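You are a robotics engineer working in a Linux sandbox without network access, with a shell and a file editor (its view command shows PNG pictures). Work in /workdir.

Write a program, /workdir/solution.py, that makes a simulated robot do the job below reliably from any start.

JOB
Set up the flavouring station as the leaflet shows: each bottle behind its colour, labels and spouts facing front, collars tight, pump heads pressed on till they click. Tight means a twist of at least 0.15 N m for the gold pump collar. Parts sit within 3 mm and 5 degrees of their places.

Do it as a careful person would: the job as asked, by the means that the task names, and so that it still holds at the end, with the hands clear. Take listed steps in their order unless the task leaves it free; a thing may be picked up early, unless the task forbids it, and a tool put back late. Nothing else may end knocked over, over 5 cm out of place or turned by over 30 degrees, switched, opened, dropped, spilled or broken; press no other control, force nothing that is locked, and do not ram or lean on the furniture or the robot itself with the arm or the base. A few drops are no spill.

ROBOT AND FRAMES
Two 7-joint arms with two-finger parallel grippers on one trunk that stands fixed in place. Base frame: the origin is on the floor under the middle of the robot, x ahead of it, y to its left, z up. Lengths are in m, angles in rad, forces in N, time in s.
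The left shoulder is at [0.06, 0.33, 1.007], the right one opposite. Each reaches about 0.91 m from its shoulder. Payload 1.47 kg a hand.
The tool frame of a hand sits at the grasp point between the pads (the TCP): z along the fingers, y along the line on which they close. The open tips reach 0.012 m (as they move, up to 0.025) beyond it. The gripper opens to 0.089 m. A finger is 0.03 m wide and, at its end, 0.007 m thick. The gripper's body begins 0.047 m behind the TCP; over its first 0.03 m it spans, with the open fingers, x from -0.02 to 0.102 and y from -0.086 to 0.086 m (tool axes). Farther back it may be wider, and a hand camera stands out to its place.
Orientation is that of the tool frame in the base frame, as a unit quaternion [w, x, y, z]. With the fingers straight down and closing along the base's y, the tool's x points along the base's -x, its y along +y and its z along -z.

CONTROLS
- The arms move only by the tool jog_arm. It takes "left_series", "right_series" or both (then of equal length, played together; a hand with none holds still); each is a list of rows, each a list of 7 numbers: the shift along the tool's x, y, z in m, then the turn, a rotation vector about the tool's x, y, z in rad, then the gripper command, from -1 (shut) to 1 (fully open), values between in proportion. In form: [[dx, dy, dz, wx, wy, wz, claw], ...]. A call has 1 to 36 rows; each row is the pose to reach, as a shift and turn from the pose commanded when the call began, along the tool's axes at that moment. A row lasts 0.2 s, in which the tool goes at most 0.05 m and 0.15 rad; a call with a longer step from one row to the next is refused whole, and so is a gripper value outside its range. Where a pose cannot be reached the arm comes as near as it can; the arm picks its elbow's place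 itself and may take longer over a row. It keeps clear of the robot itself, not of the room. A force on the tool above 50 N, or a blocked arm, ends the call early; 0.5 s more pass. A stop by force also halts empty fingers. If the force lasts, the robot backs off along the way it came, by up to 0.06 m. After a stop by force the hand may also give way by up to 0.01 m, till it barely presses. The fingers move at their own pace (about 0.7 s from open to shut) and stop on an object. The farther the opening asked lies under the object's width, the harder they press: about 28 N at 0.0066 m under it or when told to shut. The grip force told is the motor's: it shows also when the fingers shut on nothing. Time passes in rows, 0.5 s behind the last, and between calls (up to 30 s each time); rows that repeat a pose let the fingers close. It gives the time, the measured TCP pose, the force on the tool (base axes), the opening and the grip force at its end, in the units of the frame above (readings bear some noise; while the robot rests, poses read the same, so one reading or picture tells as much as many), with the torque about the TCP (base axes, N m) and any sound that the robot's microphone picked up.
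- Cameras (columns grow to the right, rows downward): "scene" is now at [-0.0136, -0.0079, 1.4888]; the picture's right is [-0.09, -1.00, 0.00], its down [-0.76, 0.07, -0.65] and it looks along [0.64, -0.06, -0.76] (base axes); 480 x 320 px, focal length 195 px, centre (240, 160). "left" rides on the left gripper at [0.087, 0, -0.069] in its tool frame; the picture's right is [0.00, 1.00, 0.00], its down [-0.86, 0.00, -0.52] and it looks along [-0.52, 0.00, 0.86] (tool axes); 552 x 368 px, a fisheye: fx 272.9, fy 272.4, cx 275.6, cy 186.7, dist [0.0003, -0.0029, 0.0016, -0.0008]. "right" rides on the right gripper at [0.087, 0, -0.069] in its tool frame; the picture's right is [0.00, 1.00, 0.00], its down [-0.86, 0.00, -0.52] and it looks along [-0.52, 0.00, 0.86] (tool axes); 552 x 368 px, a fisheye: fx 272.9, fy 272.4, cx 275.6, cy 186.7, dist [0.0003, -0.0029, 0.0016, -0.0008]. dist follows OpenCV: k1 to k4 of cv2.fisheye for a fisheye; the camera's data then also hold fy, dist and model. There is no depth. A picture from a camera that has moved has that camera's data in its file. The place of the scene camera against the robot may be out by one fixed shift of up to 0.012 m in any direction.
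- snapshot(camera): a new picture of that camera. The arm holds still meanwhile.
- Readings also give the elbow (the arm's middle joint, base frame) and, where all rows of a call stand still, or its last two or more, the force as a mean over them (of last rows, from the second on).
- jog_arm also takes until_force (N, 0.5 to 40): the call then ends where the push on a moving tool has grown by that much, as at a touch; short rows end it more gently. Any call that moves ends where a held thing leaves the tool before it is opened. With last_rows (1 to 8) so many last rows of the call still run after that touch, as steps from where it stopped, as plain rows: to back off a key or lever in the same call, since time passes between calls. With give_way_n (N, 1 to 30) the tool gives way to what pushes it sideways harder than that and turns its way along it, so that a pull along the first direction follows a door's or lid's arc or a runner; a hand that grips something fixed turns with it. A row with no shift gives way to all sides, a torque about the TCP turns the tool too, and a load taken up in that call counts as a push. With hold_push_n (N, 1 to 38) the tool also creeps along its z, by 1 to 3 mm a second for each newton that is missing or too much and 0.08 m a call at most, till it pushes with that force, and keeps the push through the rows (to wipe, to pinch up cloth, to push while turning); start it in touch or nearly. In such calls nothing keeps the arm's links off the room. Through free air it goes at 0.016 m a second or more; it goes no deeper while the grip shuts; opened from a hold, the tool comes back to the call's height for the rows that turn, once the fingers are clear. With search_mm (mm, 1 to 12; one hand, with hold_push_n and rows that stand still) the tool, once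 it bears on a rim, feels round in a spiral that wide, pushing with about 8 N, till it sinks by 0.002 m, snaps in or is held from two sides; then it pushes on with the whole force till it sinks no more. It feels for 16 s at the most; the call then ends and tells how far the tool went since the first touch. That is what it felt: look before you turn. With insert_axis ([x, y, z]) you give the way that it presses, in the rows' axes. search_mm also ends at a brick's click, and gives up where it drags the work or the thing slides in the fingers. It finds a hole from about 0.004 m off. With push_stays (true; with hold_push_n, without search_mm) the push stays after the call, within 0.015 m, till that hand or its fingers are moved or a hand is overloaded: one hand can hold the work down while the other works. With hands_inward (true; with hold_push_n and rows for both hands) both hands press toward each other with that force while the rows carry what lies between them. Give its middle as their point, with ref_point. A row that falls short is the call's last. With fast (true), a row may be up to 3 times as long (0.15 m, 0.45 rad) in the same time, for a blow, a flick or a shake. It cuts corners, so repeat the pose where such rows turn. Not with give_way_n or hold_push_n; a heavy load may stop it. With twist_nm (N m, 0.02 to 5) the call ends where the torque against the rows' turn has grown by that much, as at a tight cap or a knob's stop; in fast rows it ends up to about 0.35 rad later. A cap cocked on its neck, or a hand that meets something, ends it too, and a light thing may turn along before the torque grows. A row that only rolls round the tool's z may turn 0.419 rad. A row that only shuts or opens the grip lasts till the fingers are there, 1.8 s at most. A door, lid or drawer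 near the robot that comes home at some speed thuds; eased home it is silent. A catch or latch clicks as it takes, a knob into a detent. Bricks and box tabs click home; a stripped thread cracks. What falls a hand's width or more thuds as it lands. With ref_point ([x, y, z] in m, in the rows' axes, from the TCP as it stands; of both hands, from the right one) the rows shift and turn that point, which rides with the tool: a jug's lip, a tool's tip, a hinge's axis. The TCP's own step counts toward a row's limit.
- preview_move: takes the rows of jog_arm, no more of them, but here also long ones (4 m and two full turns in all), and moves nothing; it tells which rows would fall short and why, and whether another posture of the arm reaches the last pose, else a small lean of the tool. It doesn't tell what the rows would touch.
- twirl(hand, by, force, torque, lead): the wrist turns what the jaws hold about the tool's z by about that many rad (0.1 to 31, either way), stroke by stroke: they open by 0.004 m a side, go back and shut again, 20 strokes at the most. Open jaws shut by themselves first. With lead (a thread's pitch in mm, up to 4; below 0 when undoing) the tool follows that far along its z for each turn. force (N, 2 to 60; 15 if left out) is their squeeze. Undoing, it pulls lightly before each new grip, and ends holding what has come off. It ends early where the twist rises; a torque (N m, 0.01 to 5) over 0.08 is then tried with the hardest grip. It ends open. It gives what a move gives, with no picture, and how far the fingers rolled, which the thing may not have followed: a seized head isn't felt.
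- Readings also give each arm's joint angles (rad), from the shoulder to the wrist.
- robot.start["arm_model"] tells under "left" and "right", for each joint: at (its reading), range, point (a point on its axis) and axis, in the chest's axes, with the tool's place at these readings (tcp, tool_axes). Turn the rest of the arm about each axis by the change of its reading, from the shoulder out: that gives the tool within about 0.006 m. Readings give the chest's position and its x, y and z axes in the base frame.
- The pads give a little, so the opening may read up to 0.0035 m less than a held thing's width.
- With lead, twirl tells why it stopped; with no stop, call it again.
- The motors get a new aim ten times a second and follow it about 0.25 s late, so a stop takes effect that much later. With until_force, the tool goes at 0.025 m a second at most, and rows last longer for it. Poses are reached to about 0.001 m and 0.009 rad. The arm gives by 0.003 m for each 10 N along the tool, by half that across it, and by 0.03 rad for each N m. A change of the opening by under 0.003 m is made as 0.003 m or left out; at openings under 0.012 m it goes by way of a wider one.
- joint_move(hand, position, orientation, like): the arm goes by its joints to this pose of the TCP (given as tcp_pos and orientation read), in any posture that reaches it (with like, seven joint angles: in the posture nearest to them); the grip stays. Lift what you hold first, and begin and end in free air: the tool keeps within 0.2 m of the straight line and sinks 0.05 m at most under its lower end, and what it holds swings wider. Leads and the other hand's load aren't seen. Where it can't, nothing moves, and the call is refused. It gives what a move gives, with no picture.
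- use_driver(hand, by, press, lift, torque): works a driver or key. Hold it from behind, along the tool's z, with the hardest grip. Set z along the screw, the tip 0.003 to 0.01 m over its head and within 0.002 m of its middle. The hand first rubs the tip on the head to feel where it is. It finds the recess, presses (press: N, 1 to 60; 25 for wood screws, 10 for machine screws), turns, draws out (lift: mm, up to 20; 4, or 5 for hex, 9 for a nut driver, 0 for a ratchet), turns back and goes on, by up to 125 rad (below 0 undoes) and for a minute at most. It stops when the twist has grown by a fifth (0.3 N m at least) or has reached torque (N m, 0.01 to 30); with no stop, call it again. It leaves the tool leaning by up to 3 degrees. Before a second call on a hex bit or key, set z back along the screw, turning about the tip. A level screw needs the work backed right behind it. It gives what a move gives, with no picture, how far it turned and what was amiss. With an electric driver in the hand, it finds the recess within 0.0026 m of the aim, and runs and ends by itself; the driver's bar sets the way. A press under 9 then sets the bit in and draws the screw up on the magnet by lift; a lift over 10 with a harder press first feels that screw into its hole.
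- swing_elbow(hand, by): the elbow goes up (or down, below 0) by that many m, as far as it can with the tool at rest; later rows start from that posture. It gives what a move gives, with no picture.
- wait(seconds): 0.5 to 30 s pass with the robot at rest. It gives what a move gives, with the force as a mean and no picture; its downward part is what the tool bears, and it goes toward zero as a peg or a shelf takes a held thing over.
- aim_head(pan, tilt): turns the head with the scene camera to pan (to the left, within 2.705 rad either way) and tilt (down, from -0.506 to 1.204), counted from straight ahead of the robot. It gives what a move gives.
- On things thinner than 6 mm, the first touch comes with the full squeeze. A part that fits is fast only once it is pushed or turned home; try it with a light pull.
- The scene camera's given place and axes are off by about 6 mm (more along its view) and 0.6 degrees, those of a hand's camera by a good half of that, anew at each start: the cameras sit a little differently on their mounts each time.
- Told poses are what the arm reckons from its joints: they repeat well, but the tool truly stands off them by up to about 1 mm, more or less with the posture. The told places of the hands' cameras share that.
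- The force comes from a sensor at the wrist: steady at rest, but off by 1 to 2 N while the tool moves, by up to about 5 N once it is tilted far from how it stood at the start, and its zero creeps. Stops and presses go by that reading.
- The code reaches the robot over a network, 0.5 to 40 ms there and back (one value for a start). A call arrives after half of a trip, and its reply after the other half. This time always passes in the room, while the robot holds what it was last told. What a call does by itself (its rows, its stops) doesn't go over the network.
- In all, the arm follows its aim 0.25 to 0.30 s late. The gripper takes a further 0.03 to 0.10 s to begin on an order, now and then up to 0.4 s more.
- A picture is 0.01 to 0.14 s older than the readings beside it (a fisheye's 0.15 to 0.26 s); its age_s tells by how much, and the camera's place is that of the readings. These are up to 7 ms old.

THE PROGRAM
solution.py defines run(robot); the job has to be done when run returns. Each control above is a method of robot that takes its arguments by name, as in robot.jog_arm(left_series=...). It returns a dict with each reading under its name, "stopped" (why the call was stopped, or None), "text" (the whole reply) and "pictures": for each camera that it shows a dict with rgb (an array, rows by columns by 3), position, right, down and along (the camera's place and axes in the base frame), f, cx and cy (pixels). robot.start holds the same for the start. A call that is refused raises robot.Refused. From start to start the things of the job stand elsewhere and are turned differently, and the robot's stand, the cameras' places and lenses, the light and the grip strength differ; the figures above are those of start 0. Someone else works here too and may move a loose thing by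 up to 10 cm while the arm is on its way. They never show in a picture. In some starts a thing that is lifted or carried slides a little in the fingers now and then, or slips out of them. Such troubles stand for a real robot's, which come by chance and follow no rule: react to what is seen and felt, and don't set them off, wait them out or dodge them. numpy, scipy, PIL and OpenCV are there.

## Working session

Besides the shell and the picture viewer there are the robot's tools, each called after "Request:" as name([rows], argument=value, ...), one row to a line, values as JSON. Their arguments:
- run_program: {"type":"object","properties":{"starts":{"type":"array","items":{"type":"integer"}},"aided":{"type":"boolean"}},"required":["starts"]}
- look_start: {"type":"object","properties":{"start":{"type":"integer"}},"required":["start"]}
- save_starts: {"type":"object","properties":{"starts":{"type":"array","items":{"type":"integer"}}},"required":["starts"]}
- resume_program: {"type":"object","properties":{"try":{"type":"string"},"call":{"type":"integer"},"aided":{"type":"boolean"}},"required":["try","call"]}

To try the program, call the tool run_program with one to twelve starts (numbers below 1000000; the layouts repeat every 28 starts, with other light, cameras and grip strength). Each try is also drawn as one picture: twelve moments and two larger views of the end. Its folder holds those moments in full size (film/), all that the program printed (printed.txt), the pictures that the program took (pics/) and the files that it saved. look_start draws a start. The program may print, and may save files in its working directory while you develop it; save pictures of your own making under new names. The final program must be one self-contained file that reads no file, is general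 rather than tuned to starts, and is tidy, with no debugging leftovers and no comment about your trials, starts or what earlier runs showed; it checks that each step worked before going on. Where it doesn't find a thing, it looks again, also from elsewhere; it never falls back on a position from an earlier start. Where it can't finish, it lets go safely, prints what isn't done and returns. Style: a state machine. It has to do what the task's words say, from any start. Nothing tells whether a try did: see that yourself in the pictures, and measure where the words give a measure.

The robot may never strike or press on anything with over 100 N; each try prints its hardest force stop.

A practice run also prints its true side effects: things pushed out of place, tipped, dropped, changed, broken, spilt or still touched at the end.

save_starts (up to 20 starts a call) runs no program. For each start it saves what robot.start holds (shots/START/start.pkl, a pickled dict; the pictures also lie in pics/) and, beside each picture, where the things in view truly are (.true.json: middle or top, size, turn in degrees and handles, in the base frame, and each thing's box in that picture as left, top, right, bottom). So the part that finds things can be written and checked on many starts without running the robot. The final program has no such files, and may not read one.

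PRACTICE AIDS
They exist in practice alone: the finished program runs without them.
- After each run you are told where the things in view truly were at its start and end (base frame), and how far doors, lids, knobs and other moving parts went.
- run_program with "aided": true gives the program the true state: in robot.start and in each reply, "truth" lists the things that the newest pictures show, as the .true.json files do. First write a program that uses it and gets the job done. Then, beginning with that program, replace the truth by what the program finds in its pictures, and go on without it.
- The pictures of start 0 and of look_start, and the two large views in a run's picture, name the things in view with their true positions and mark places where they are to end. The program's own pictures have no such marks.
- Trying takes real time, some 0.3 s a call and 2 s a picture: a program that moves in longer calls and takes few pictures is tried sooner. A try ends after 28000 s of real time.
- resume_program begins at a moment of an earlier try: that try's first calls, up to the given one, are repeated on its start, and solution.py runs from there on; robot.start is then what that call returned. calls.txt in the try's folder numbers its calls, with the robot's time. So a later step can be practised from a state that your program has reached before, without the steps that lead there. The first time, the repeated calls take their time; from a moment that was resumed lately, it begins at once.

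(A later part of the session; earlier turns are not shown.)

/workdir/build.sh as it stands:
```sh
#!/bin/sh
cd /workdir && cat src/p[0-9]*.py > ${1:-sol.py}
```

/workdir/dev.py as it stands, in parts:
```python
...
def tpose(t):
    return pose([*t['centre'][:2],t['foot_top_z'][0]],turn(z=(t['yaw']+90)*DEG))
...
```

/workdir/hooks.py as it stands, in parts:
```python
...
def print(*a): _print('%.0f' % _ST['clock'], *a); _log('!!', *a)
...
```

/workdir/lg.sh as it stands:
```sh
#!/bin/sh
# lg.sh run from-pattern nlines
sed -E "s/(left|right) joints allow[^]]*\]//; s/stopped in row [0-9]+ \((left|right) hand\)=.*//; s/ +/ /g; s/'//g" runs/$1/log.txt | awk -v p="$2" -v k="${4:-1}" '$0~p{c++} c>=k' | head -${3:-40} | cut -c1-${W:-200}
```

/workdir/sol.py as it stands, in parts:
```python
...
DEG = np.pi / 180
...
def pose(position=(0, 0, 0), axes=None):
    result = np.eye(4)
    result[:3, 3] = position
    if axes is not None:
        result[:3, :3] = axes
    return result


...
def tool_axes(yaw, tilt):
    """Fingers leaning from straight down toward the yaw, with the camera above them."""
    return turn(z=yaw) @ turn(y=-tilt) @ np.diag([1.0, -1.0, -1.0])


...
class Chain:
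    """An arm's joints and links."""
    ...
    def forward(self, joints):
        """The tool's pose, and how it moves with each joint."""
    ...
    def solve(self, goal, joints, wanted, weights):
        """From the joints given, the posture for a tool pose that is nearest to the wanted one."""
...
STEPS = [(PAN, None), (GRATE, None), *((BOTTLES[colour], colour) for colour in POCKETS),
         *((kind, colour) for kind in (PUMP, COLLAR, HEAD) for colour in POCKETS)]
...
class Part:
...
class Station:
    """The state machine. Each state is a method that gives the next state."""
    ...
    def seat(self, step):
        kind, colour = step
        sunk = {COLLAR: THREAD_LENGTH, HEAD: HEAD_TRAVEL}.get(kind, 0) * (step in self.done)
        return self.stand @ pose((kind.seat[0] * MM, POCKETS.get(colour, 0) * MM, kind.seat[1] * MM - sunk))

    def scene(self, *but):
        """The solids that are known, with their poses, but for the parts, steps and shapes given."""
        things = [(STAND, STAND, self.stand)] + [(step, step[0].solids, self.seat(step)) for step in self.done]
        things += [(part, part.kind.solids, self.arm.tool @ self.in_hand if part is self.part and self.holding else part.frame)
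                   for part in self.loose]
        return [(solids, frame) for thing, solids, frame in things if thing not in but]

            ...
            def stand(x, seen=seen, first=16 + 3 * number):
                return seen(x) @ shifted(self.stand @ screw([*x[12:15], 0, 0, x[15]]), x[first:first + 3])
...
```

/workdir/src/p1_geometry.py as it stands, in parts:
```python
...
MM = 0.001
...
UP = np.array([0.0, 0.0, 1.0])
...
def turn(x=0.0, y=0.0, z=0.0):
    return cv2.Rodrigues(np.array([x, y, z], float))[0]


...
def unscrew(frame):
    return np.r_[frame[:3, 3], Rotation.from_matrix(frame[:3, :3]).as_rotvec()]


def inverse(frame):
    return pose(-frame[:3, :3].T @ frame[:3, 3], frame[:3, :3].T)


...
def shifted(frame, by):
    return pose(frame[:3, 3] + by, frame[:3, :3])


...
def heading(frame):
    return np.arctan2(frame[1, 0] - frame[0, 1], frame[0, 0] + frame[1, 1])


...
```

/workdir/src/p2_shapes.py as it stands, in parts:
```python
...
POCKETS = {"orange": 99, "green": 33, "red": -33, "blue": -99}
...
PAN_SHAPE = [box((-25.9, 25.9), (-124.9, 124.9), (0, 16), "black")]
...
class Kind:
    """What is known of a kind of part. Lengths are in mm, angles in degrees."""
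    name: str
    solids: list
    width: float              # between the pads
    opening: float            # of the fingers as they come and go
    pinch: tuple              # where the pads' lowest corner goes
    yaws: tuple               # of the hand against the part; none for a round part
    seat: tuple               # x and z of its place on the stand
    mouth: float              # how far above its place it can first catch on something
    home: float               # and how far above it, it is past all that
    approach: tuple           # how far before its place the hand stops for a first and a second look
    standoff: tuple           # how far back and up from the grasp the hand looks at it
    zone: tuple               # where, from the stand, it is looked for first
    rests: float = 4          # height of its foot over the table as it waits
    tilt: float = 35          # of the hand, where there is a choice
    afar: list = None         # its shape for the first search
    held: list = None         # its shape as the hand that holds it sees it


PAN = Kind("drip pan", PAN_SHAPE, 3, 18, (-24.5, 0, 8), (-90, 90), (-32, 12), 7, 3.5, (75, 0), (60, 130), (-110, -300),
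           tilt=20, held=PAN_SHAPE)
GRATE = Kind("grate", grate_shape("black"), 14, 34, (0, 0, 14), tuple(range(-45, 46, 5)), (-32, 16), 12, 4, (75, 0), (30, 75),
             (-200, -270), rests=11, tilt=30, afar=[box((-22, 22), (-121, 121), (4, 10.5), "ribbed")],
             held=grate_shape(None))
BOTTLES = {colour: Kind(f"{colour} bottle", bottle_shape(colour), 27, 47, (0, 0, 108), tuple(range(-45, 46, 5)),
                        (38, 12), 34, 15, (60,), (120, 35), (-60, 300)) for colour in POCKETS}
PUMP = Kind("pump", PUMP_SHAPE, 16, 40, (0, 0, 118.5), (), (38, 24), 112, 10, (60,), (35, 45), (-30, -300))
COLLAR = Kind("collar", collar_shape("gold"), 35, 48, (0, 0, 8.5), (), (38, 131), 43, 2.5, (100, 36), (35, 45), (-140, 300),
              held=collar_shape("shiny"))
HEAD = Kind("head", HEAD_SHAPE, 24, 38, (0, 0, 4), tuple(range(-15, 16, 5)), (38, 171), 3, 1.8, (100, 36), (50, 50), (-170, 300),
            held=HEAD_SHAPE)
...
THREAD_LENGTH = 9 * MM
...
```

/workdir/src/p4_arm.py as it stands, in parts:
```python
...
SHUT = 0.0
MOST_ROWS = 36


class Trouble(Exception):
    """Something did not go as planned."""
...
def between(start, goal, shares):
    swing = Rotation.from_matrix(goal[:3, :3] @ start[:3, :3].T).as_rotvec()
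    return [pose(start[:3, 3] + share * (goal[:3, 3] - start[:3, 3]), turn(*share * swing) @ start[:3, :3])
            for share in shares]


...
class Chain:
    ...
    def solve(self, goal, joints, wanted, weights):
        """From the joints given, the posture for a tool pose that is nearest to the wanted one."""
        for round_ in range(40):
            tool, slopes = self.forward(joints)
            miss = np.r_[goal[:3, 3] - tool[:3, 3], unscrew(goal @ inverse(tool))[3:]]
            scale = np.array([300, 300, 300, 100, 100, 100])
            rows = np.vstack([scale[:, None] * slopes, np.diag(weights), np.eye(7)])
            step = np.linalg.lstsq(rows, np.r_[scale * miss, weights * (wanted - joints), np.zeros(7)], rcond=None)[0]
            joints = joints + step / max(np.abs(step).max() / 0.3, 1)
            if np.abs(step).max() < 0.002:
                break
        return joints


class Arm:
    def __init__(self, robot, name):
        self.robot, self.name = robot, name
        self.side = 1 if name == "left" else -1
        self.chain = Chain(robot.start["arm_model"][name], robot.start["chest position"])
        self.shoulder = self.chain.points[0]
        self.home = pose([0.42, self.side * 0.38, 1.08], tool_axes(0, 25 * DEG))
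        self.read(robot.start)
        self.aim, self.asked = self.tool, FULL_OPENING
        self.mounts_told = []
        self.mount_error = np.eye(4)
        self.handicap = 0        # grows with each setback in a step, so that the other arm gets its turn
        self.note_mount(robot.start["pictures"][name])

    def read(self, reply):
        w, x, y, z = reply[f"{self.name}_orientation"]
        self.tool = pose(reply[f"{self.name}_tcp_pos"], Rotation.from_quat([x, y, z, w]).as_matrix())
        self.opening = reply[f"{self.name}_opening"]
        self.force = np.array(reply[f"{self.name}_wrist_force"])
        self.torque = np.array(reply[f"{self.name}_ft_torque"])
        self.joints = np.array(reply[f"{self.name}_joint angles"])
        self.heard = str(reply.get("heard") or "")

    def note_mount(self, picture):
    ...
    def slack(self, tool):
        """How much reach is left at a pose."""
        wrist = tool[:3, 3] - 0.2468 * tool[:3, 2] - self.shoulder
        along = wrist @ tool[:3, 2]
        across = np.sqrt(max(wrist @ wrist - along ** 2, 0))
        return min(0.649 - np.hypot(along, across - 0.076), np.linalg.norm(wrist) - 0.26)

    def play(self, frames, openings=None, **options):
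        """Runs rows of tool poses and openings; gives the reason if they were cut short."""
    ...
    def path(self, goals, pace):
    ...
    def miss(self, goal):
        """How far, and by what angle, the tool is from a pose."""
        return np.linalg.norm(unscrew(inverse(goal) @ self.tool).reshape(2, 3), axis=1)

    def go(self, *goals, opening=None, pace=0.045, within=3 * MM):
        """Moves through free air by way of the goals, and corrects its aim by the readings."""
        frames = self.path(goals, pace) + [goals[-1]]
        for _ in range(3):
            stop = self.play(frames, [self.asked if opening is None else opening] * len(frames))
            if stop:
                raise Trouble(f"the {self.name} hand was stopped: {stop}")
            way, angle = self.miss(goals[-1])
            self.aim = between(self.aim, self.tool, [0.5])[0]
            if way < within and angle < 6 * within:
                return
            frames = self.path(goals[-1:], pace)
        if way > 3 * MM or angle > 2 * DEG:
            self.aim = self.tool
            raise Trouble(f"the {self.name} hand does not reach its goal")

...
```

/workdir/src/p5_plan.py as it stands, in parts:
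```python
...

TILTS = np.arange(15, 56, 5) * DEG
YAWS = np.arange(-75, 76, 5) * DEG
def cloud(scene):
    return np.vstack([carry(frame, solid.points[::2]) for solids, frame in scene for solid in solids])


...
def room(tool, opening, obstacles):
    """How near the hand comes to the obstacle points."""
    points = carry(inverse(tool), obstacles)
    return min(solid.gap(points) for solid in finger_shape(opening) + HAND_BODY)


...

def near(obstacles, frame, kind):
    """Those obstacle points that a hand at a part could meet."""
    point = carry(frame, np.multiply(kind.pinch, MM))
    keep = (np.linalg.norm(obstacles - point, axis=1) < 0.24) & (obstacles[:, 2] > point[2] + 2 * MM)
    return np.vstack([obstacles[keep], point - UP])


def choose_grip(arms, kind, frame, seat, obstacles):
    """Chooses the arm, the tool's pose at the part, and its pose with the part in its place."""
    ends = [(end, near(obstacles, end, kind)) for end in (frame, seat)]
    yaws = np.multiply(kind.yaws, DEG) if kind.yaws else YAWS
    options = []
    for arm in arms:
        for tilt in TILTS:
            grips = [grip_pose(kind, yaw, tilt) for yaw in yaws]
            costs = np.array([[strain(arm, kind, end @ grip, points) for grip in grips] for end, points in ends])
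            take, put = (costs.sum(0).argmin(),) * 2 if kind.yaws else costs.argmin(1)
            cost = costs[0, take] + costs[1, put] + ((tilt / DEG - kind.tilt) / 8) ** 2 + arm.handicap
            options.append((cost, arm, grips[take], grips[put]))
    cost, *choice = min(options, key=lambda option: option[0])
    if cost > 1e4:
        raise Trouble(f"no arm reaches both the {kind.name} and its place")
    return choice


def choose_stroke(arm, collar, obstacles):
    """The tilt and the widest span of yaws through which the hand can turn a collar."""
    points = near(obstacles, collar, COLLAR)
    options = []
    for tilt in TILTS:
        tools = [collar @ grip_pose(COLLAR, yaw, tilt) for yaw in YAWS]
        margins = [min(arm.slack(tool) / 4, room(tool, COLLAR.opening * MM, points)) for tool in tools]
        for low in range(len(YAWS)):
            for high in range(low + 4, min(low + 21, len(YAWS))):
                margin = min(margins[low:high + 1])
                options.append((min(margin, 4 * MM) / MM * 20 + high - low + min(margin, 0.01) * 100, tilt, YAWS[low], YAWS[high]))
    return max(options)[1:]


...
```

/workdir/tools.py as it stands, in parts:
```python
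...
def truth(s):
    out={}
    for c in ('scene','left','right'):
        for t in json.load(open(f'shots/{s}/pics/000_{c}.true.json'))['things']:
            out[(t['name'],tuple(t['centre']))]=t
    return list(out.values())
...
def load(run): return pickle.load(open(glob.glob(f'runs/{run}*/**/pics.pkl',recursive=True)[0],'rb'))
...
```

```bash
cd /workdir && cat > t11.py <<'E'
import pickle, numpy as np
from sol import *
np.set_printoptions(precision=2, suppress=True, linewidth=200)
data, model = pickle.load(open('runs/014_start0/ik.pkl','rb'))
ch = Chain(model['right'], [0,0,1.0071])
W = np.array([0, 0, 3, 0, 1, 0, 1.]); Z = np.zeros(7)
def canon(goal): return ch.solve(goal, np.array([0, 0, 0, 2, 0, .3, 0.]), Z, W)
def sig(j):
    J=ch.forward(j)[1].copy(); J[:3]/=0.25; return np.linalg.svd(J)[1][-1]
for z in (0.765,0.87,0.98):
  for yaw in (0,20):
    print('z',z,'yaw',yaw)
    for x in (0.45,0.5,0.55,0.6,0.65,0.7,0.75,0.78):
        out=[]
        for tilt in (10,15,20,25,30,35,45):
            g=pose((x,-0.33,z),tool_axes(yaw*DEG,tilt*DEG)); j=canon(g)
            ok=np.linalg.norm((ch.forward(j)[0]-g)[:3,3])<.002
            out.append('%5.2f %5.2f %.2f|'%(j[1],j[5],sig(j)) if ok else '       --       |')
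        print(x,*out)
E
python3 t11.py
```

```text
z 0.765 yaw 0
0.45  0.11  0.16 0.15|  0.11  0.01 0.08|  0.13 -0.15 0.07|  0.16 -0.32 0.13|  0.22 -0.50 0.19|  0.30 -0.69 0.25|  0.52 -1.09 0.31|
0.5  0.23  0.22 0.20|  0.22  0.08 0.14|  0.23 -0.08 0.11|  0.25 -0.24 0.13|  0.29 -0.41 0.18|  0.35 -0.59 0.24|  0.52 -0.95 0.32|
0.55  0.34  0.29 0.27|  0.33  0.15 0.21|  0.33 -0.00 0.16|  0.35 -0.16 0.16|  0.37 -0.32 0.18|  0.42 -0.49 0.23|  0.54 -0.82 0.32|
0.6  0.46  0.38 0.33|  0.44  0.23 0.27|  0.44  0.08 0.22|  0.44 -0.07 0.19|  0.46 -0.23 0.20|  0.49 -0.39 0.22|  0.59 -0.71 0.30|
0.65  0.58  0.47 0.40|  0.56  0.32 0.33|  0.55  0.17 0.28|  0.55  0.02 0.24|  0.56 -0.13 0.22|  0.58 -0.29 0.23|  0.66 -0.59 0.29|
0.7  0.72  0.57 0.39|  0.69  0.42 0.40|  0.67  0.27 0.34|  0.66  0.12 0.29|  0.66 -0.03 0.26|  0.67 -0.18 0.25|  0.73 -0.48 0.28|
0.75  0.88  0.70 0.32|  0.83  0.54 0.36|  0.80  0.39 0.39|  0.78  0.23 0.35|  0.78  0.08 0.31|  0.78 -0.07 0.28|  0.83 -0.37 0.28|
0.78  1.00  0.80 0.26|  0.94  0.63 0.31|  0.90  0.47 0.35|  0.87  0.31 0.39|  0.86  0.15 0.34|  0.86  0.00 0.30|  0.89 -0.29 0.28|
z 0.765 yaw 20
0.45  0.12  0.19 0.16|  0.12  0.09 0.10|  0.14  0.06 0.09|  0.15  0.10 0.11|  0.14  0.17 0.14|  0.13  0.27 0.18|  0.12  0.51 0.27|
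0.5  0.23  0.25 0.21|  0.23  0.13 0.15|  0.24  0.06 0.11|  0.25  0.09 0.11|  0.25  0.17 0.14|  0.24  0.25 0.18|  0.23  0.48 0.26|
0.55  0.35  0.32 0.27|  0.34  0.19 0.21|  0.34  0.07 0.16|  0.35  0.07 0.11|  0.36  0.15 0.13|  0.35  0.23 0.17|  0.34  0.44 0.26|
0.6  0.46  0.40 0.34|  0.45  0.27 0.28|  0.45  0.14 0.23|  0.49 -0.01 0.23|  0.46  0.11 0.12|  0.46  0.20 0.16|  0.45  0.40 0.24|
0.65  0.59  0.49 0.40|  0.57  0.35 0.34|  0.56  0.22 0.29|  0.57  0.09 0.25|  0.62 -0.05 0.26|  0.56  0.16 0.14|  0.56  0.36 0.23|
0.7  0.72  0.59 0.38|  0.69  0.46 0.39|  0.68  0.32 0.35|  0.67  0.19 0.30|  0.70  0.04 0.29|  0.75 -0.08 0.27|  0.67  0.31 0.20|
0.75  0.89  0.73 0.32|  0.84  0.58 0.35|  0.81  0.44 0.37|  0.80  0.30 0.35|  0.80  0.16 0.31|  0.84  0.02 0.32|  0.79  0.24 0.17|
0.78  1.01  0.83 0.26|  0.95  0.67 0.30|  0.91  0.52 0.34|  0.88  0.38 0.35|  0.87  0.24 0.33|  0.89  0.10 0.31|  1.00 -0.14 0.25|
z 0.87 yaw 0
0.45 -0.22  0.55 0.36| -0.26  0.43 0.30| -0.29  0.30 0.25| -0.31  0.16 0.20| -0.31  0.01 0.16| -0.29 -0.16 0.13| -0.16 -0.54 0.16|
0.5 -0.06  0.56 0.34| -0.09  0.43 0.27| -0.12  0.29 0.21| -0.13  0.15 0.14| -0.13 -0.00 0.08| -0.11 -0.17 0.05| -0.02 -0.52 0.15|
0.55  0.09  0.59 0.35|  0.06  0.45 0.28|  0.03  0.31 0.21|  0.02  0.17 0.14|  0.02  0.02 0.07|  0.03 -0.14 0.01|  0.11 -0.47 0.15|
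0.6  0.24  0.64 0.39|  0.20  0.50 0.32|  0.18  0.36 0.25|  0.16  0.21 0.18|  0.15  0.06 0.11|  0.16 -0.09 0.07|  0.22 -0.41 0.15|
0.65  0.39  0.70 0.41|  0.35  0.56 0.37|  0.32  0.42 0.30|  0.30  0.27 0.23|  0.29  0.12 0.17|  0.29 -0.03 0.13|  0.33 -0.34 0.16|
0.7  0.54  0.79 0.37|  0.50  0.64 0.39|  0.46  0.49 0.37|  0.43  0.34 0.30|  0.42  0.19 0.24|  0.42  0.04 0.19|  0.45 -0.26 0.18|
0.75  0.72  0.91 0.30|  0.66  0.75 0.34|  0.62  0.59 0.37|  0.58  0.43 0.37|  0.56  0.28 0.31|  0.55  0.13 0.26|  0.57 -0.17 0.21|
0.78  0.86  1.01 0.24|  0.78  0.83 0.29|  0.72  0.66 0.33|  0.68  0.50 0.37|  0.65  0.34 0.35|  0.64  0.19 0.30|  0.64 -0.11 0.23|
z 0.87 yaw 20
0.45 -0.21  0.57 0.36| -0.25  0.46 0.31| -0.28  0.35 0.26| -0.30  0.25 0.20| -0.31  0.15 0.14| -0.29  0.12 0.11| -0.29  0.27 0.17|
0.5 -0.05  0.58 0.35| -0.08  0.46 0.29| -0.11  0.35 0.23| -0.12  0.25 0.18| -0.13  0.18 0.14| -0.12  0.15 0.12| -0.12  0.25 0.17|
0.55  0.10  0.61 0.36|  0.07  0.49 0.30|  0.04  0.38 0.24|  0.03  0.27 0.19|  0.03  0.20 0.15|  0.03  0.17 0.14|  0.03  0.25 0.17|
0.6  0.25  0.66 0.40|  0.21  0.53 0.33|  0.19  0.41 0.27|  0.17  0.31 0.21|  0.16  0.22 0.17|  0.17  0.18 0.15|  0.17  0.24 0.17|
0.65  0.39  0.72 0.41|  0.36  0.60 0.38|  0.33  0.47 0.32|  0.31  0.35 0.26|  0.30  0.25 0.21|  0.30  0.19 0.16|  0.30  0.23 0.17|
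0.7  0.55  0.81 0.36|  0.51  0.68 0.38|  0.47  0.54 0.37|  0.45  0.42 0.31|  0.43  0.30 0.26|  0.43  0.21 0.20|  0.43  0.21 0.16|
0.75  0.73  0.93 0.29|  0.67  0.78 0.33|  0.63  0.64 0.36|  0.60  0.50 0.36|  0.58  0.38 0.31|  0.57  0.26 0.26|  0.57  0.17 0.16|
0.78  0.87  1.03 0.23|  0.79  0.86 0.28|  0.74  0.71 0.32|  0.70  0.57 0.35|  0.67  0.43 0.34|  0.65  0.31 0.29|  0.65  0.15 0.18|
z 0.98 yaw 0
0.45 -0.41  0.92 0.50| -0.47  0.82 0.50| -0.53  0.71 0.47| -0.58  0.60 0.44| -0.63  0.48 0.40| -0.66  0.35 0.37| -0.70  0.08 0.29|
0.5 -0.23  0.90 0.48| -0.29  0.79 0.46| -0.34  0.67 0.41| -0.38  0.54 0.37| -0.42  0.41 0.33| -0.44  0.28 0.28| -0.46 -0.02 0.20|
0.55 -0.06  0.91 0.45| -0.12  0.78 0.43| -0.16  0.65 0.38| -0.20  0.52 0.32| -0.24  0.39 0.27| -0.26  0.25 0.22| -0.26 -0.05 0.12|
0.6  0.10  0.93 0.42|  0.05  0.80 0.44| -0.00  0.67 0.37| -0.04  0.53 0.31| -0.07  0.39 0.25| -0.09  0.25 0.18| -0.09 -0.05 0.06|
0.65  0.27  0.98 0.38|  0.21  0.84 0.40|  0.16  0.70 0.40|  0.12  0.56 0.33|  0.09  0.42 0.26|  0.07  0.27 0.19|  0.06 -0.03 0.06|
0.7  0.44  1.06 0.33|  0.38  0.91 0.36|  0.32  0.76 0.38|  0.28  0.61 0.37|  0.24  0.47 0.30|  0.22  0.32 0.23|  0.21  0.02 0.11|
0.75  0.66  1.18 0.24|  0.57  1.01 0.29|  0.50  0.85 0.33|  0.45  0.69 0.36|  0.41  0.54 0.36|  0.38  0.38 0.29|  0.35  0.08 0.18|
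0.78  0.85  1.31 0.14|  0.71  1.10 0.22|  0.63  0.92 0.28|  0.56  0.75 0.32|  0.51  0.59 0.36|  0.48  0.43 0.34|  0.44  0.13 0.22|
z 0.98 yaw 20
0.45 -0.40  0.94 0.50| -0.46  0.84 0.51| -0.51  0.75 0.48| -0.56  0.65 0.44| -0.60  0.55 0.41| -0.64  0.45 0.37| -0.71  0.22 0.27|
0.5 -0.22  0.92 0.48| -0.27  0.81 0.46| -0.32  0.71 0.42| -0.36  0.60 0.38| -0.40  0.50 0.34| -0.43  0.39 0.29| -0.46  0.19 0.18|
0.55 -0.06  0.92 0.45| -0.11  0.81 0.44| -0.15  0.70 0.40| -0.19  0.59 0.35| -0.22  0.48 0.30| -0.24  0.38 0.25| -0.26  0.24 0.17|
0.6  0.11  0.95 0.42|  0.06  0.83 0.43|  0.01  0.71 0.39| -0.02  0.60 0.34| -0.05  0.49 0.29| -0.07  0.39 0.24| -0.09  0.26 0.18|
0.65  0.27  1.00 0.38|  0.22  0.88 0.40|  0.17  0.75 0.40|  0.14  0.63 0.35|  0.11  0.51 0.30|  0.08  0.41 0.25|  0.07  0.27 0.18|
0.7  0.45  1.08 0.32|  0.39  0.94 0.35|  0.34  0.81 0.37|  0.30  0.68 0.38|  0.26  0.56 0.33|  0.24  0.44 0.28|  0.22  0.28 0.20|
0.75  0.67  1.21 0.23|  0.59  1.04 0.28|  0.52  0.90 0.32|  0.47  0.75 0.35|  0.43  0.62 0.36|  0.40  0.50 0.32|  0.37  0.30 0.22|
0.78  0.87  1.34 0.13|  0.74  1.14 0.21|  0.65  0.97 0.27|  0.58  0.82 0.31|  0.53  0.67 0.34|  0.50  0.54 0.34|  0.46  0.33 0.25|
```

```bash
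cd /workdir && cp -r src v/src_run013
W=190 ./lg.sh 013_start7 '^PRESS' 22; W=190 ./lg.sh 013_start7 '^TIGHTEN' 200 2 | grep -n -B6 -A3 RELEASE | head -30
```

```text
PRESS (head, orange)
 #1148 2131.4 jog_ l n=6 {hold_push_n: 12} [776.4 106.1 953.7] F [-2.9 0.8 10. ] T -0.04 0.04 -0.05 op 23.7 J [ 0.2 0.6 0.2 1.5 -0.4 0.3 0.3] 
 #1149 2133.2 jog_ l n=6 {hold_push_n: 18} [776.8 106. 953. ] F [-3.5 1.7 17. ] T -0.01 0.03 -0.04 op 23.7 J [ 0.2 0.6 0.2 1.5 -0.4 0.3 0.3] 
 #1150 2134.9 jog_ l n=6 {hold_push_n: 24} [777.4 105.9 952.1] F [-4.4 2.4 23.8] T -0.01 0.06 -0.05 op 23.7 J [ 0.2 0.6 0.1 1.6 -0.4 0.3 0.3] 
 #1151 2136.7 jog_ l n=6 {hold_push_n: 30} [778.3 105.7 946.9] F [-3.9 2. 27.6] T -0.14 0.04 -0.06 op 23.7 J [ 0.2 0.6 0.1 1.6 -0.4 0.3 0.3] snap 
 #1152 2137.7 jog_ l n=2 [778.2 105.6 946.9] F [-3.9 1.8 26. ] T -0.16 -0.05 -0.07 op 23.7 J [ 0.2 0.6 0.1 1.6 -0.4 0.3 0.3] 
RELEASE (head, orange)
 #1153 2139.7 jog_ l n=2 [778.6 106. 947. ] F [-0.3 0.2 0.3] T -0.02 -0.02 -0.02 op 38.5 J [ 0.2 0.6 0.1 1.6 -0.4 0.3 0.3] 
 #1154 2142.1 jog_ l n=9 [728.2 118.5 968.6] F [-0.3 0.4 0.1] T -0.04 -0.05 -0.03 op 38.5 J [ 0.1 0.4 0.2 1.8 -0.3 0.3 0.3] 
 #1155 2143.3 jog_ l n=3 [730.2 117.4 999.7] F [-0.2 0.5 0.1] T -0.05 -0.02 -0.05 op 38.5 J [ 0.1 0.4 0.2 1.8 -0.3 0.3 0.3] 
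VERIFY (head, orange)
 #1156 pic 75
 share 0.95
 stand [-0.5 1.3 -0.1] dyaw -0.1 tilt 0.0/0
 share 0.64
 placed head [-1. 2.3 -1.2] dyaw -1.1 tilt 0.0/0 seen [ 1.5 0.3 -1.6] [-0.5 -0.8 -1.2]
CHOOSE (head, green)
LOCATE (head, green)
 #1157 2146.4 jog_ l n=11 [541. 363.5 999.1] F [-0.3 0.5 0.2] T -0.05 -0.03 -0.05 op 38.5 J [-0.2 -0.3 0.1 2.5 0.5 0.4 -0.7] 
 #1158 2153.5 jog_ l n=33 {until_force: 8} [542.2 363.1 836. ] F [-0.3 0.2 0.2] T -0.02 -0.04 -0.02 op 38.5 J [ 0. 0.1 -0. 2.4 1.7 0.1 -1.9] 
 #1159 2154.7 jog_ l n=3 [542. 363. 836.1] F [-0.4 0.2 0.2] T -0.02 -0.05 -0.02 op 38.5 J [ 0. 0.1 -0. 2.4 1.7 0.1 -1.8] 
 #1160 pic 76
68- #645 1240.6 jog_ l n=2 [780.3 39.9 911.1] F [-0.2 0.3 0.1] T -0.01 -0.03 -0.03 op 35.9 J [ 0.6 1. -0.3 0.9 -0. 1. 0.7] 
69- #646 1242.8 jog_ l n=12 {twist_nm: 0.2} [780.3 38.1 910.3] F [ 0.3 -1.2 0.4] T -0.16 -0.03 -0.30 op 35.9 J [ 0.4 0.9 0. 1.1 0. 0.8 -0.1] stopped in row 9 (left hand): the torque grew by the
70- #647 1244.0 jog_ l n=3 [780.3 38.1 910.2] F [-0.2 0.1 0.5] T -0.08 -0.03 -0.02 op 35.9 J [ 0.4 0.9 0. 1.1 0. 0.8 -0.1] 
71- #648 1245.2 jog_ l n=3 [780.1 38. 910.2] F [-1. 0.2 0.3] T -0.05 -0.02 -0.01 op 35.9 J [ 0.4 0.9 0. 1.1 0. 0.8 -0.1] 
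72- #649 1246.3 jog_ l n=3 [780.3 38.1 910.2] F [0.1 0.4 0.1] T -0.05 -0.04 0.01 op 35.9 J [ 0.4 0.9 0. 1.1 0. 0.8 -0.1] 
73- #650 1247.5 jog_ l n=3 [780.4 38.1 910.2] F [ 0. -0.3 0. ] T -0.07 -0.05 0.21 op 35.9 J [ 0.3 0.9 0. 1.1 0. 0.8 -0.2] 
74:RELEASE (collar, green)
75- #651 1248.7 jog_ l n=2 [780.5 38.2 910.2] F [-0.4 0.6 0.1] T -0.07 -0.06 -0.02 op 48.1 J [ 0.3 0.9 0. 1.1 0. 0.8 -0.2] 
76- #652 1250.8 jog_ l n=8 [749.8 55. 960.1] F [-0.5 0.7 0. ] T -0.08 -0.08 -0.02 op 48.1 J [ 0.3 0.7 0.1 1.3 0. 0.8 -0.2] 
77-VERIFY (collar, green)
```

```bash
cd /workdir && python3 - <<'E'
import re
s=open('src/p4_arm.py').read()
s=s.replace('''MOST_ROWS = 36
''','''MOST_ROWS = 36
AWKWARD = np.array([0, 0, 3, 0, 1, 0, 1.0])    # how much each joint's turn from zero spoils a posture
''')
s=s.replace('''        return joints


class Arm:''','''        return joints

    def posture(self, goal):
        """The joint angles for a tool pose that keep the elbow up and the wrist straight."""
        bearing = np.arctan2(*(goal[:3, 3] - self.points[0])[1::-1])
        return self.solve(goal, np.array([bearing, 0.2, 0, 1.9, 0, 0.6, 0]), np.zeros(7), AWKWARD)

    def agility(self, goal):
        """Near zero at those poses at which the joints have to race to move the tool."""
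        slopes = self.forward(self.posture(goal))[1]
        return np.linalg.svd(np.vstack([4 * slopes[:3], slopes[3:]]), compute_uv=False)[-1]

    def hops(self, start, goal, splits=4):
        """Postures on the way to another, so close together that the tool keeps to the straight line."""
        shares = (0.5, 0.25, 0.75)
        wanted = between(self.forward(start)[0], self.forward(goal)[0], shares)
        strays = [unscrew(inverse(frame) @ self.forward(start + share * (goal - start))[0])
                  for frame, share in zip(wanted, shares)]
        if splits == 0 or np.linalg.norm(np.multiply(strays, [1, 1, 1, 0.1, 0.1, 0.05]), axis=1).max() < 9 * MM:
            return [goal]
        middle = (start + goal) / 2
        middle = self.solve(wanted[0], middle, middle, np.ones(7))
        return self.hops(start, middle, splits - 1) + self.hops(middle, goal, splits - 1)


class Arm:''')
i=s.index('    def go(self')
s=s[:i]+'''    def go(self, *goals, opening=None, pace=0.03, within=3 * MM):
        """Moves a short way through free air by way of the goals, and corrects its aim by the readings."""
        frames = self.path(goals, pace) + [goals[-1]]
        for _ in range(3):
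            stop = self.play(frames, [self.asked if opening is None else opening] * len(frames))
            if stop:
                raise Trouble(f"the {self.name} hand was stopped: {stop}")
            way, angle = self.miss(goals[-1])
            self.aim = between(self.aim, self.tool, [0.5 if way < 2.5 * MM else 1])[0]
            if way < within and angle < 6 * within:
                return
            frames = self.path(goals[-1:], pace)
        if way > 3 * MM or angle > 2 * DEG:
            raise Trouble(f"the {self.name} hand does not reach its goal")

    def feel(self, goals, force, step):
        """Moves by way of the goals till it meets something; tells whether it did."""
        frames = []
        for start, goal in zip([self.aim, *goals], goals):
            way, angle = np.linalg.norm(unscrew(inverse(start) @ goal).reshape(2, 3), axis=1)
            count = int(max(way, 0.1 * angle) / step) + 1
            frames += between(start, goal, np.arange(1, count + 1) / count)
        return self.play(frames, until_force=force) is not None

    def lower(self, by, force, step):
        return self.feel([shifted(self.aim, -by * UP)], force, step)

    def fingers(self, opening):
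        self.play([self.aim] * 2, [opening] * 2)

    def hop(self, goal, joints):
        x, y, z, w = map(float, Rotation.from_matrix(goal[:3, :3]).as_quat())
        reply = self.robot.joint_move(hand=self.name, position=goal[:3, 3].tolist(), orientation=[w, x, y, z],
                                      like=joints.tolist())
        self.read(reply)
        self.aim = self.tool if reply["stopped"] else goal
        if reply["stopped"]:
            raise Trouble(f"the {self.name} hand was stopped: {reply['stopped']}")

    def glide(self, *goals):
        """Moves a long way through free air by way of the goals, in postures of its own choice."""
        for goal in goals:
            postures = self.chain.hops(self.joints, self.chain.posture(goal))
            for joints in postures[:-1]:
                self.hop(self.chain.forward(joints)[0], joints)
            self.hop(goal, postures[-1])
'''
open('src/p4_arm.py','w').write(s)

s=open('src/p5_plan.py').read()
s=s.replace("TILTS = np.arange(15, 56, 5) * DEG","TILTS = np.arange(10, 51, 5) * DEG")
s=s.replace('''def near(''','''def stiffness(arm, tool):
    """The cost of a tool pose, and of the way down to it, at which the joints move the tool badly."""
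    agility = min(arm.chain.agility(shifted(tool, height * UP)) for height in (0, 0.04, 0.08))
    return (max(0.16 - agility, 0) * 50) ** 2


def near(''')
s=s.replace('''            options.append((cost, arm, grips[take], grips[put]))
''','''            if cost < 1e4:
                cost += stiffness(arm, frame @ grips[take]) + stiffness(arm, seat @ grips[put])
            options.append((cost, arm, grips[take], grips[put]))
''')
s=s.replace('''        margins = [min(arm.slack(tool) / 4, room(tool, COLLAR.opening * MM, points)) for tool in tools]
''','''        margins = [min(arm.slack(tool) / 5, room(tool, COLLAR.opening * MM, points), arm.chain.agility(tool) / 10 - 0.014)
                   for tool in tools]
''')
s=s.replace("+ high - low + min(margin, 0.01) * 100, tilt","+ high - low - tilt * 10, tilt")
open('src/p5_plan.py','w').write(s)
s=open('src/p2_shapes.py').read()
s=s.replace("tilt: float = 35 ","tilt: float = 18 ").replace("           tilt=20, held=PAN_SHAPE)","           held=PAN_SHAPE)").replace("rests=11, tilt=30,","rests=11,")
open('src/p2_shapes.py','w').write(s)
E
./build.sh && cat > t9.py <<'E'
# planner on all layouts
from dev import *
import sys,time
class R: pass
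r=R(); r.start=pickle.load(open('shots/0/start.pkl','rb'))
arms=[Arm(r,'left'),Arm(r,'right')]
seen=set()
for st in map(int,sys.argv[1:]):
    T=truth(st); g=lambda n:sorted([t for t in T if n in t['name']],key=lambda t:-t['centre'][1])
    S0=Station.__new__(Station); S0.stand=tpose(g('syrup stand')[0]); S0.done=[]; S0.part=None
    key=tuple(S0.stand[:2,3].round(3))+tuple(g('caramel')[0]['centre'][:2])+tuple(g('tube')[0]['centre'][:2])
    loose=[Part(PAN,tpose(g('drip pan')[0])),Part(GRATE,tpose(g('grate')[0]))]
    for c,n in zip(POCKETS,('caramel','mint','cherry','blueberry')): loose.append(Part(BOTTLES[c],tpose(g(n)[0])))
    loose+=[Part(PUMP,tpose(t)) for t in g('tube')]+[Part(COLLAR,tpose(t)) for t in g('collar')]
    loose+=[Part(HEAD,shifted(tpose(t),(-.0455,0,0))) for t in g('collar')]
    for q in loose:
        if abs(heading(q.frame))>2: q.frame=q.frame@pose(axes=turn(z=np.pi))
    S0.loose=loose; out=[]; t0=time.time()
    for step in STEPS:
        part=max([q for q in S0.loose if q.kind is step[0]],key=lambda q:q.frame[1,3]); fr=part.frame if part.kind.yaws else pose(part.frame[:3,3])
        try:
            a,gr,put=choose_grip(arms,part.kind,fr,S0.seat(step),cloud(S0.scene(part)))
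            o='%s%d:%d/%d'%(a.name[0],round(np.arccos(-gr[2,2])/DEG),min(a.slack(fr@gr),a.slack(S0.seat(step)@put))*1e3,100*min(a.chain.agility(shifted(t,h*UP)) for t in (fr@gr,S0.seat(step)@put) for h in (0,.04,.08)))
            if step[0] is COLLAR:
                own=[s for s in S0.done if s[1]==step[1]]
                o+='(%d %d %d)'%tuple(np.round(np.array(choose_stroke(a,shifted(S0.seat(step),-THREAD_LENGTH*UP),cloud(S0.scene(part,*own))))/DEG))
            out.append(o)
        except Trouble: out.append('XXX')
        S0.loose.remove(part); S0.done.append(step)
    print(st,'%.2f %.2f'%key[:2],' '.join(out),'%.0fs'%(time.time()-t0))
E
(python3 t9.py 0 3 7 12 > v/a.txt & python3 t9.py 1 2 5 9 > v/b.txt; wait); cat v/a.txt v/b.txt
```

```text
0 0.64 -0.10 r15:170/39 r15:109/15 l20:89/29 l20:57/23 l30:61/17 r20:88/30 r20:83/28 r20:112/30 r20:134/31 r20:151/33 l15:65/21(10 -65 35) l20:55/15(25 -70 30) r20:100/35(10 -25 75) r20:152/35(10 -25 75) l15:54/16 l40:34/11 r20:118/33 r20:142/32 21s
3 0.74 0.06 r25:38/22 r25:51/13 l20:51/21 l25:52/23 l30:49/23 l35:42/22 l45:40/22 r40:37/17 r35:50/21 r30:57/25 l25:70/24(25 -60 40) l25:52/22(25 -65 25) l30:49/16(25 -45 0) l35:40/13(50 -25 20) l25:60/19 l30:63/11 l45:94/12 l45:66/11 21s
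7 0.74 0.01 r20:50/24 r15:42/22 l25:57/24 l30:55/25 l35:47/20 l40:35/18 r45:44/15 r35:43/22 r30:51/23 r25:53/22 l25:57/22(25 -65 30) l30:55/16(25 -55 10) l35:48/11(50 -25 25) l45:48/15(50 -25 5) l30:68/13 l30:48/11 l45:74/13 l45:40/15 25s
12 0.74 0.10 r35:33/22 r30:37/13 l20:59/24 l25:68/27 l25:49/22 l30:45/22 l35:41/22 r50:39/10 r40:45/17 r35:57/21 l20:58/23(20 -55 45) l25:66/23(25 -60 40) l30:67/16(25 -60 20) l30:43/16(45 -25 30) l25:69/20 l25:57/18 l30:59/11 l45:90/12 23s
1 0.64 0.06 r20:117/35 r15:93/14 l20:143/30 l20:123/28 l20:98/28 l20:67/25 l20:61/24 r25:63/22 r20:75/26 r20:104/29 l20:142/15(10 -25 75) l15:99/19(10 -25 75) l15:73/18(10 -50 50) l20:64/13(20 -70 30) l15:107/18 l15:87/15 l15:62/14 l35:32/11 19s
2 0.64 -0.10 r15:170/39 r15:97/15 l20:89/28 l20:57/23 l30:61/16 r20:72/27 r20:83/28 r20:112/29 r20:134/30 r20:151/32 l15:65/19(10 -65 35) l20:55/13(25 -70 30) r20:88/33(10 -25 75) r20:139/37(10 -25 75) l15:54/14 l40:35/17 r20:107/33 r20:142/34 21s
5 0.69 0.10 r20:48/24 r20:44/16 l20:107/32 l20:94/30 l20:73/27 l25:68/27 l25:64/26 l30:43/21 r30:51/22 r25:61/24 l20:106/25(10 -25 75) l20:91/23(10 -45 55) l20:71/21(15 -65 35) l25:67/15(25 -70 30) l20:94/20 l20:80/17 l20:61/16 l25:58/11 18s
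9 0.64 0.06 r20:117/35 r15:98/15 l20:143/30 l20:124/29 l20:98/28 l20:67/25 l25:67/27 r25:63/23 r20:75/26 r20:104/30 l20:142/16(10 -25 75) l15:99/20(10 -25 75) l15:73/19(10 -50 50) l20:64/14(20 -70 30) l15:107/17 l15:87/15 l15:62/14 l40:36/15 18s
```

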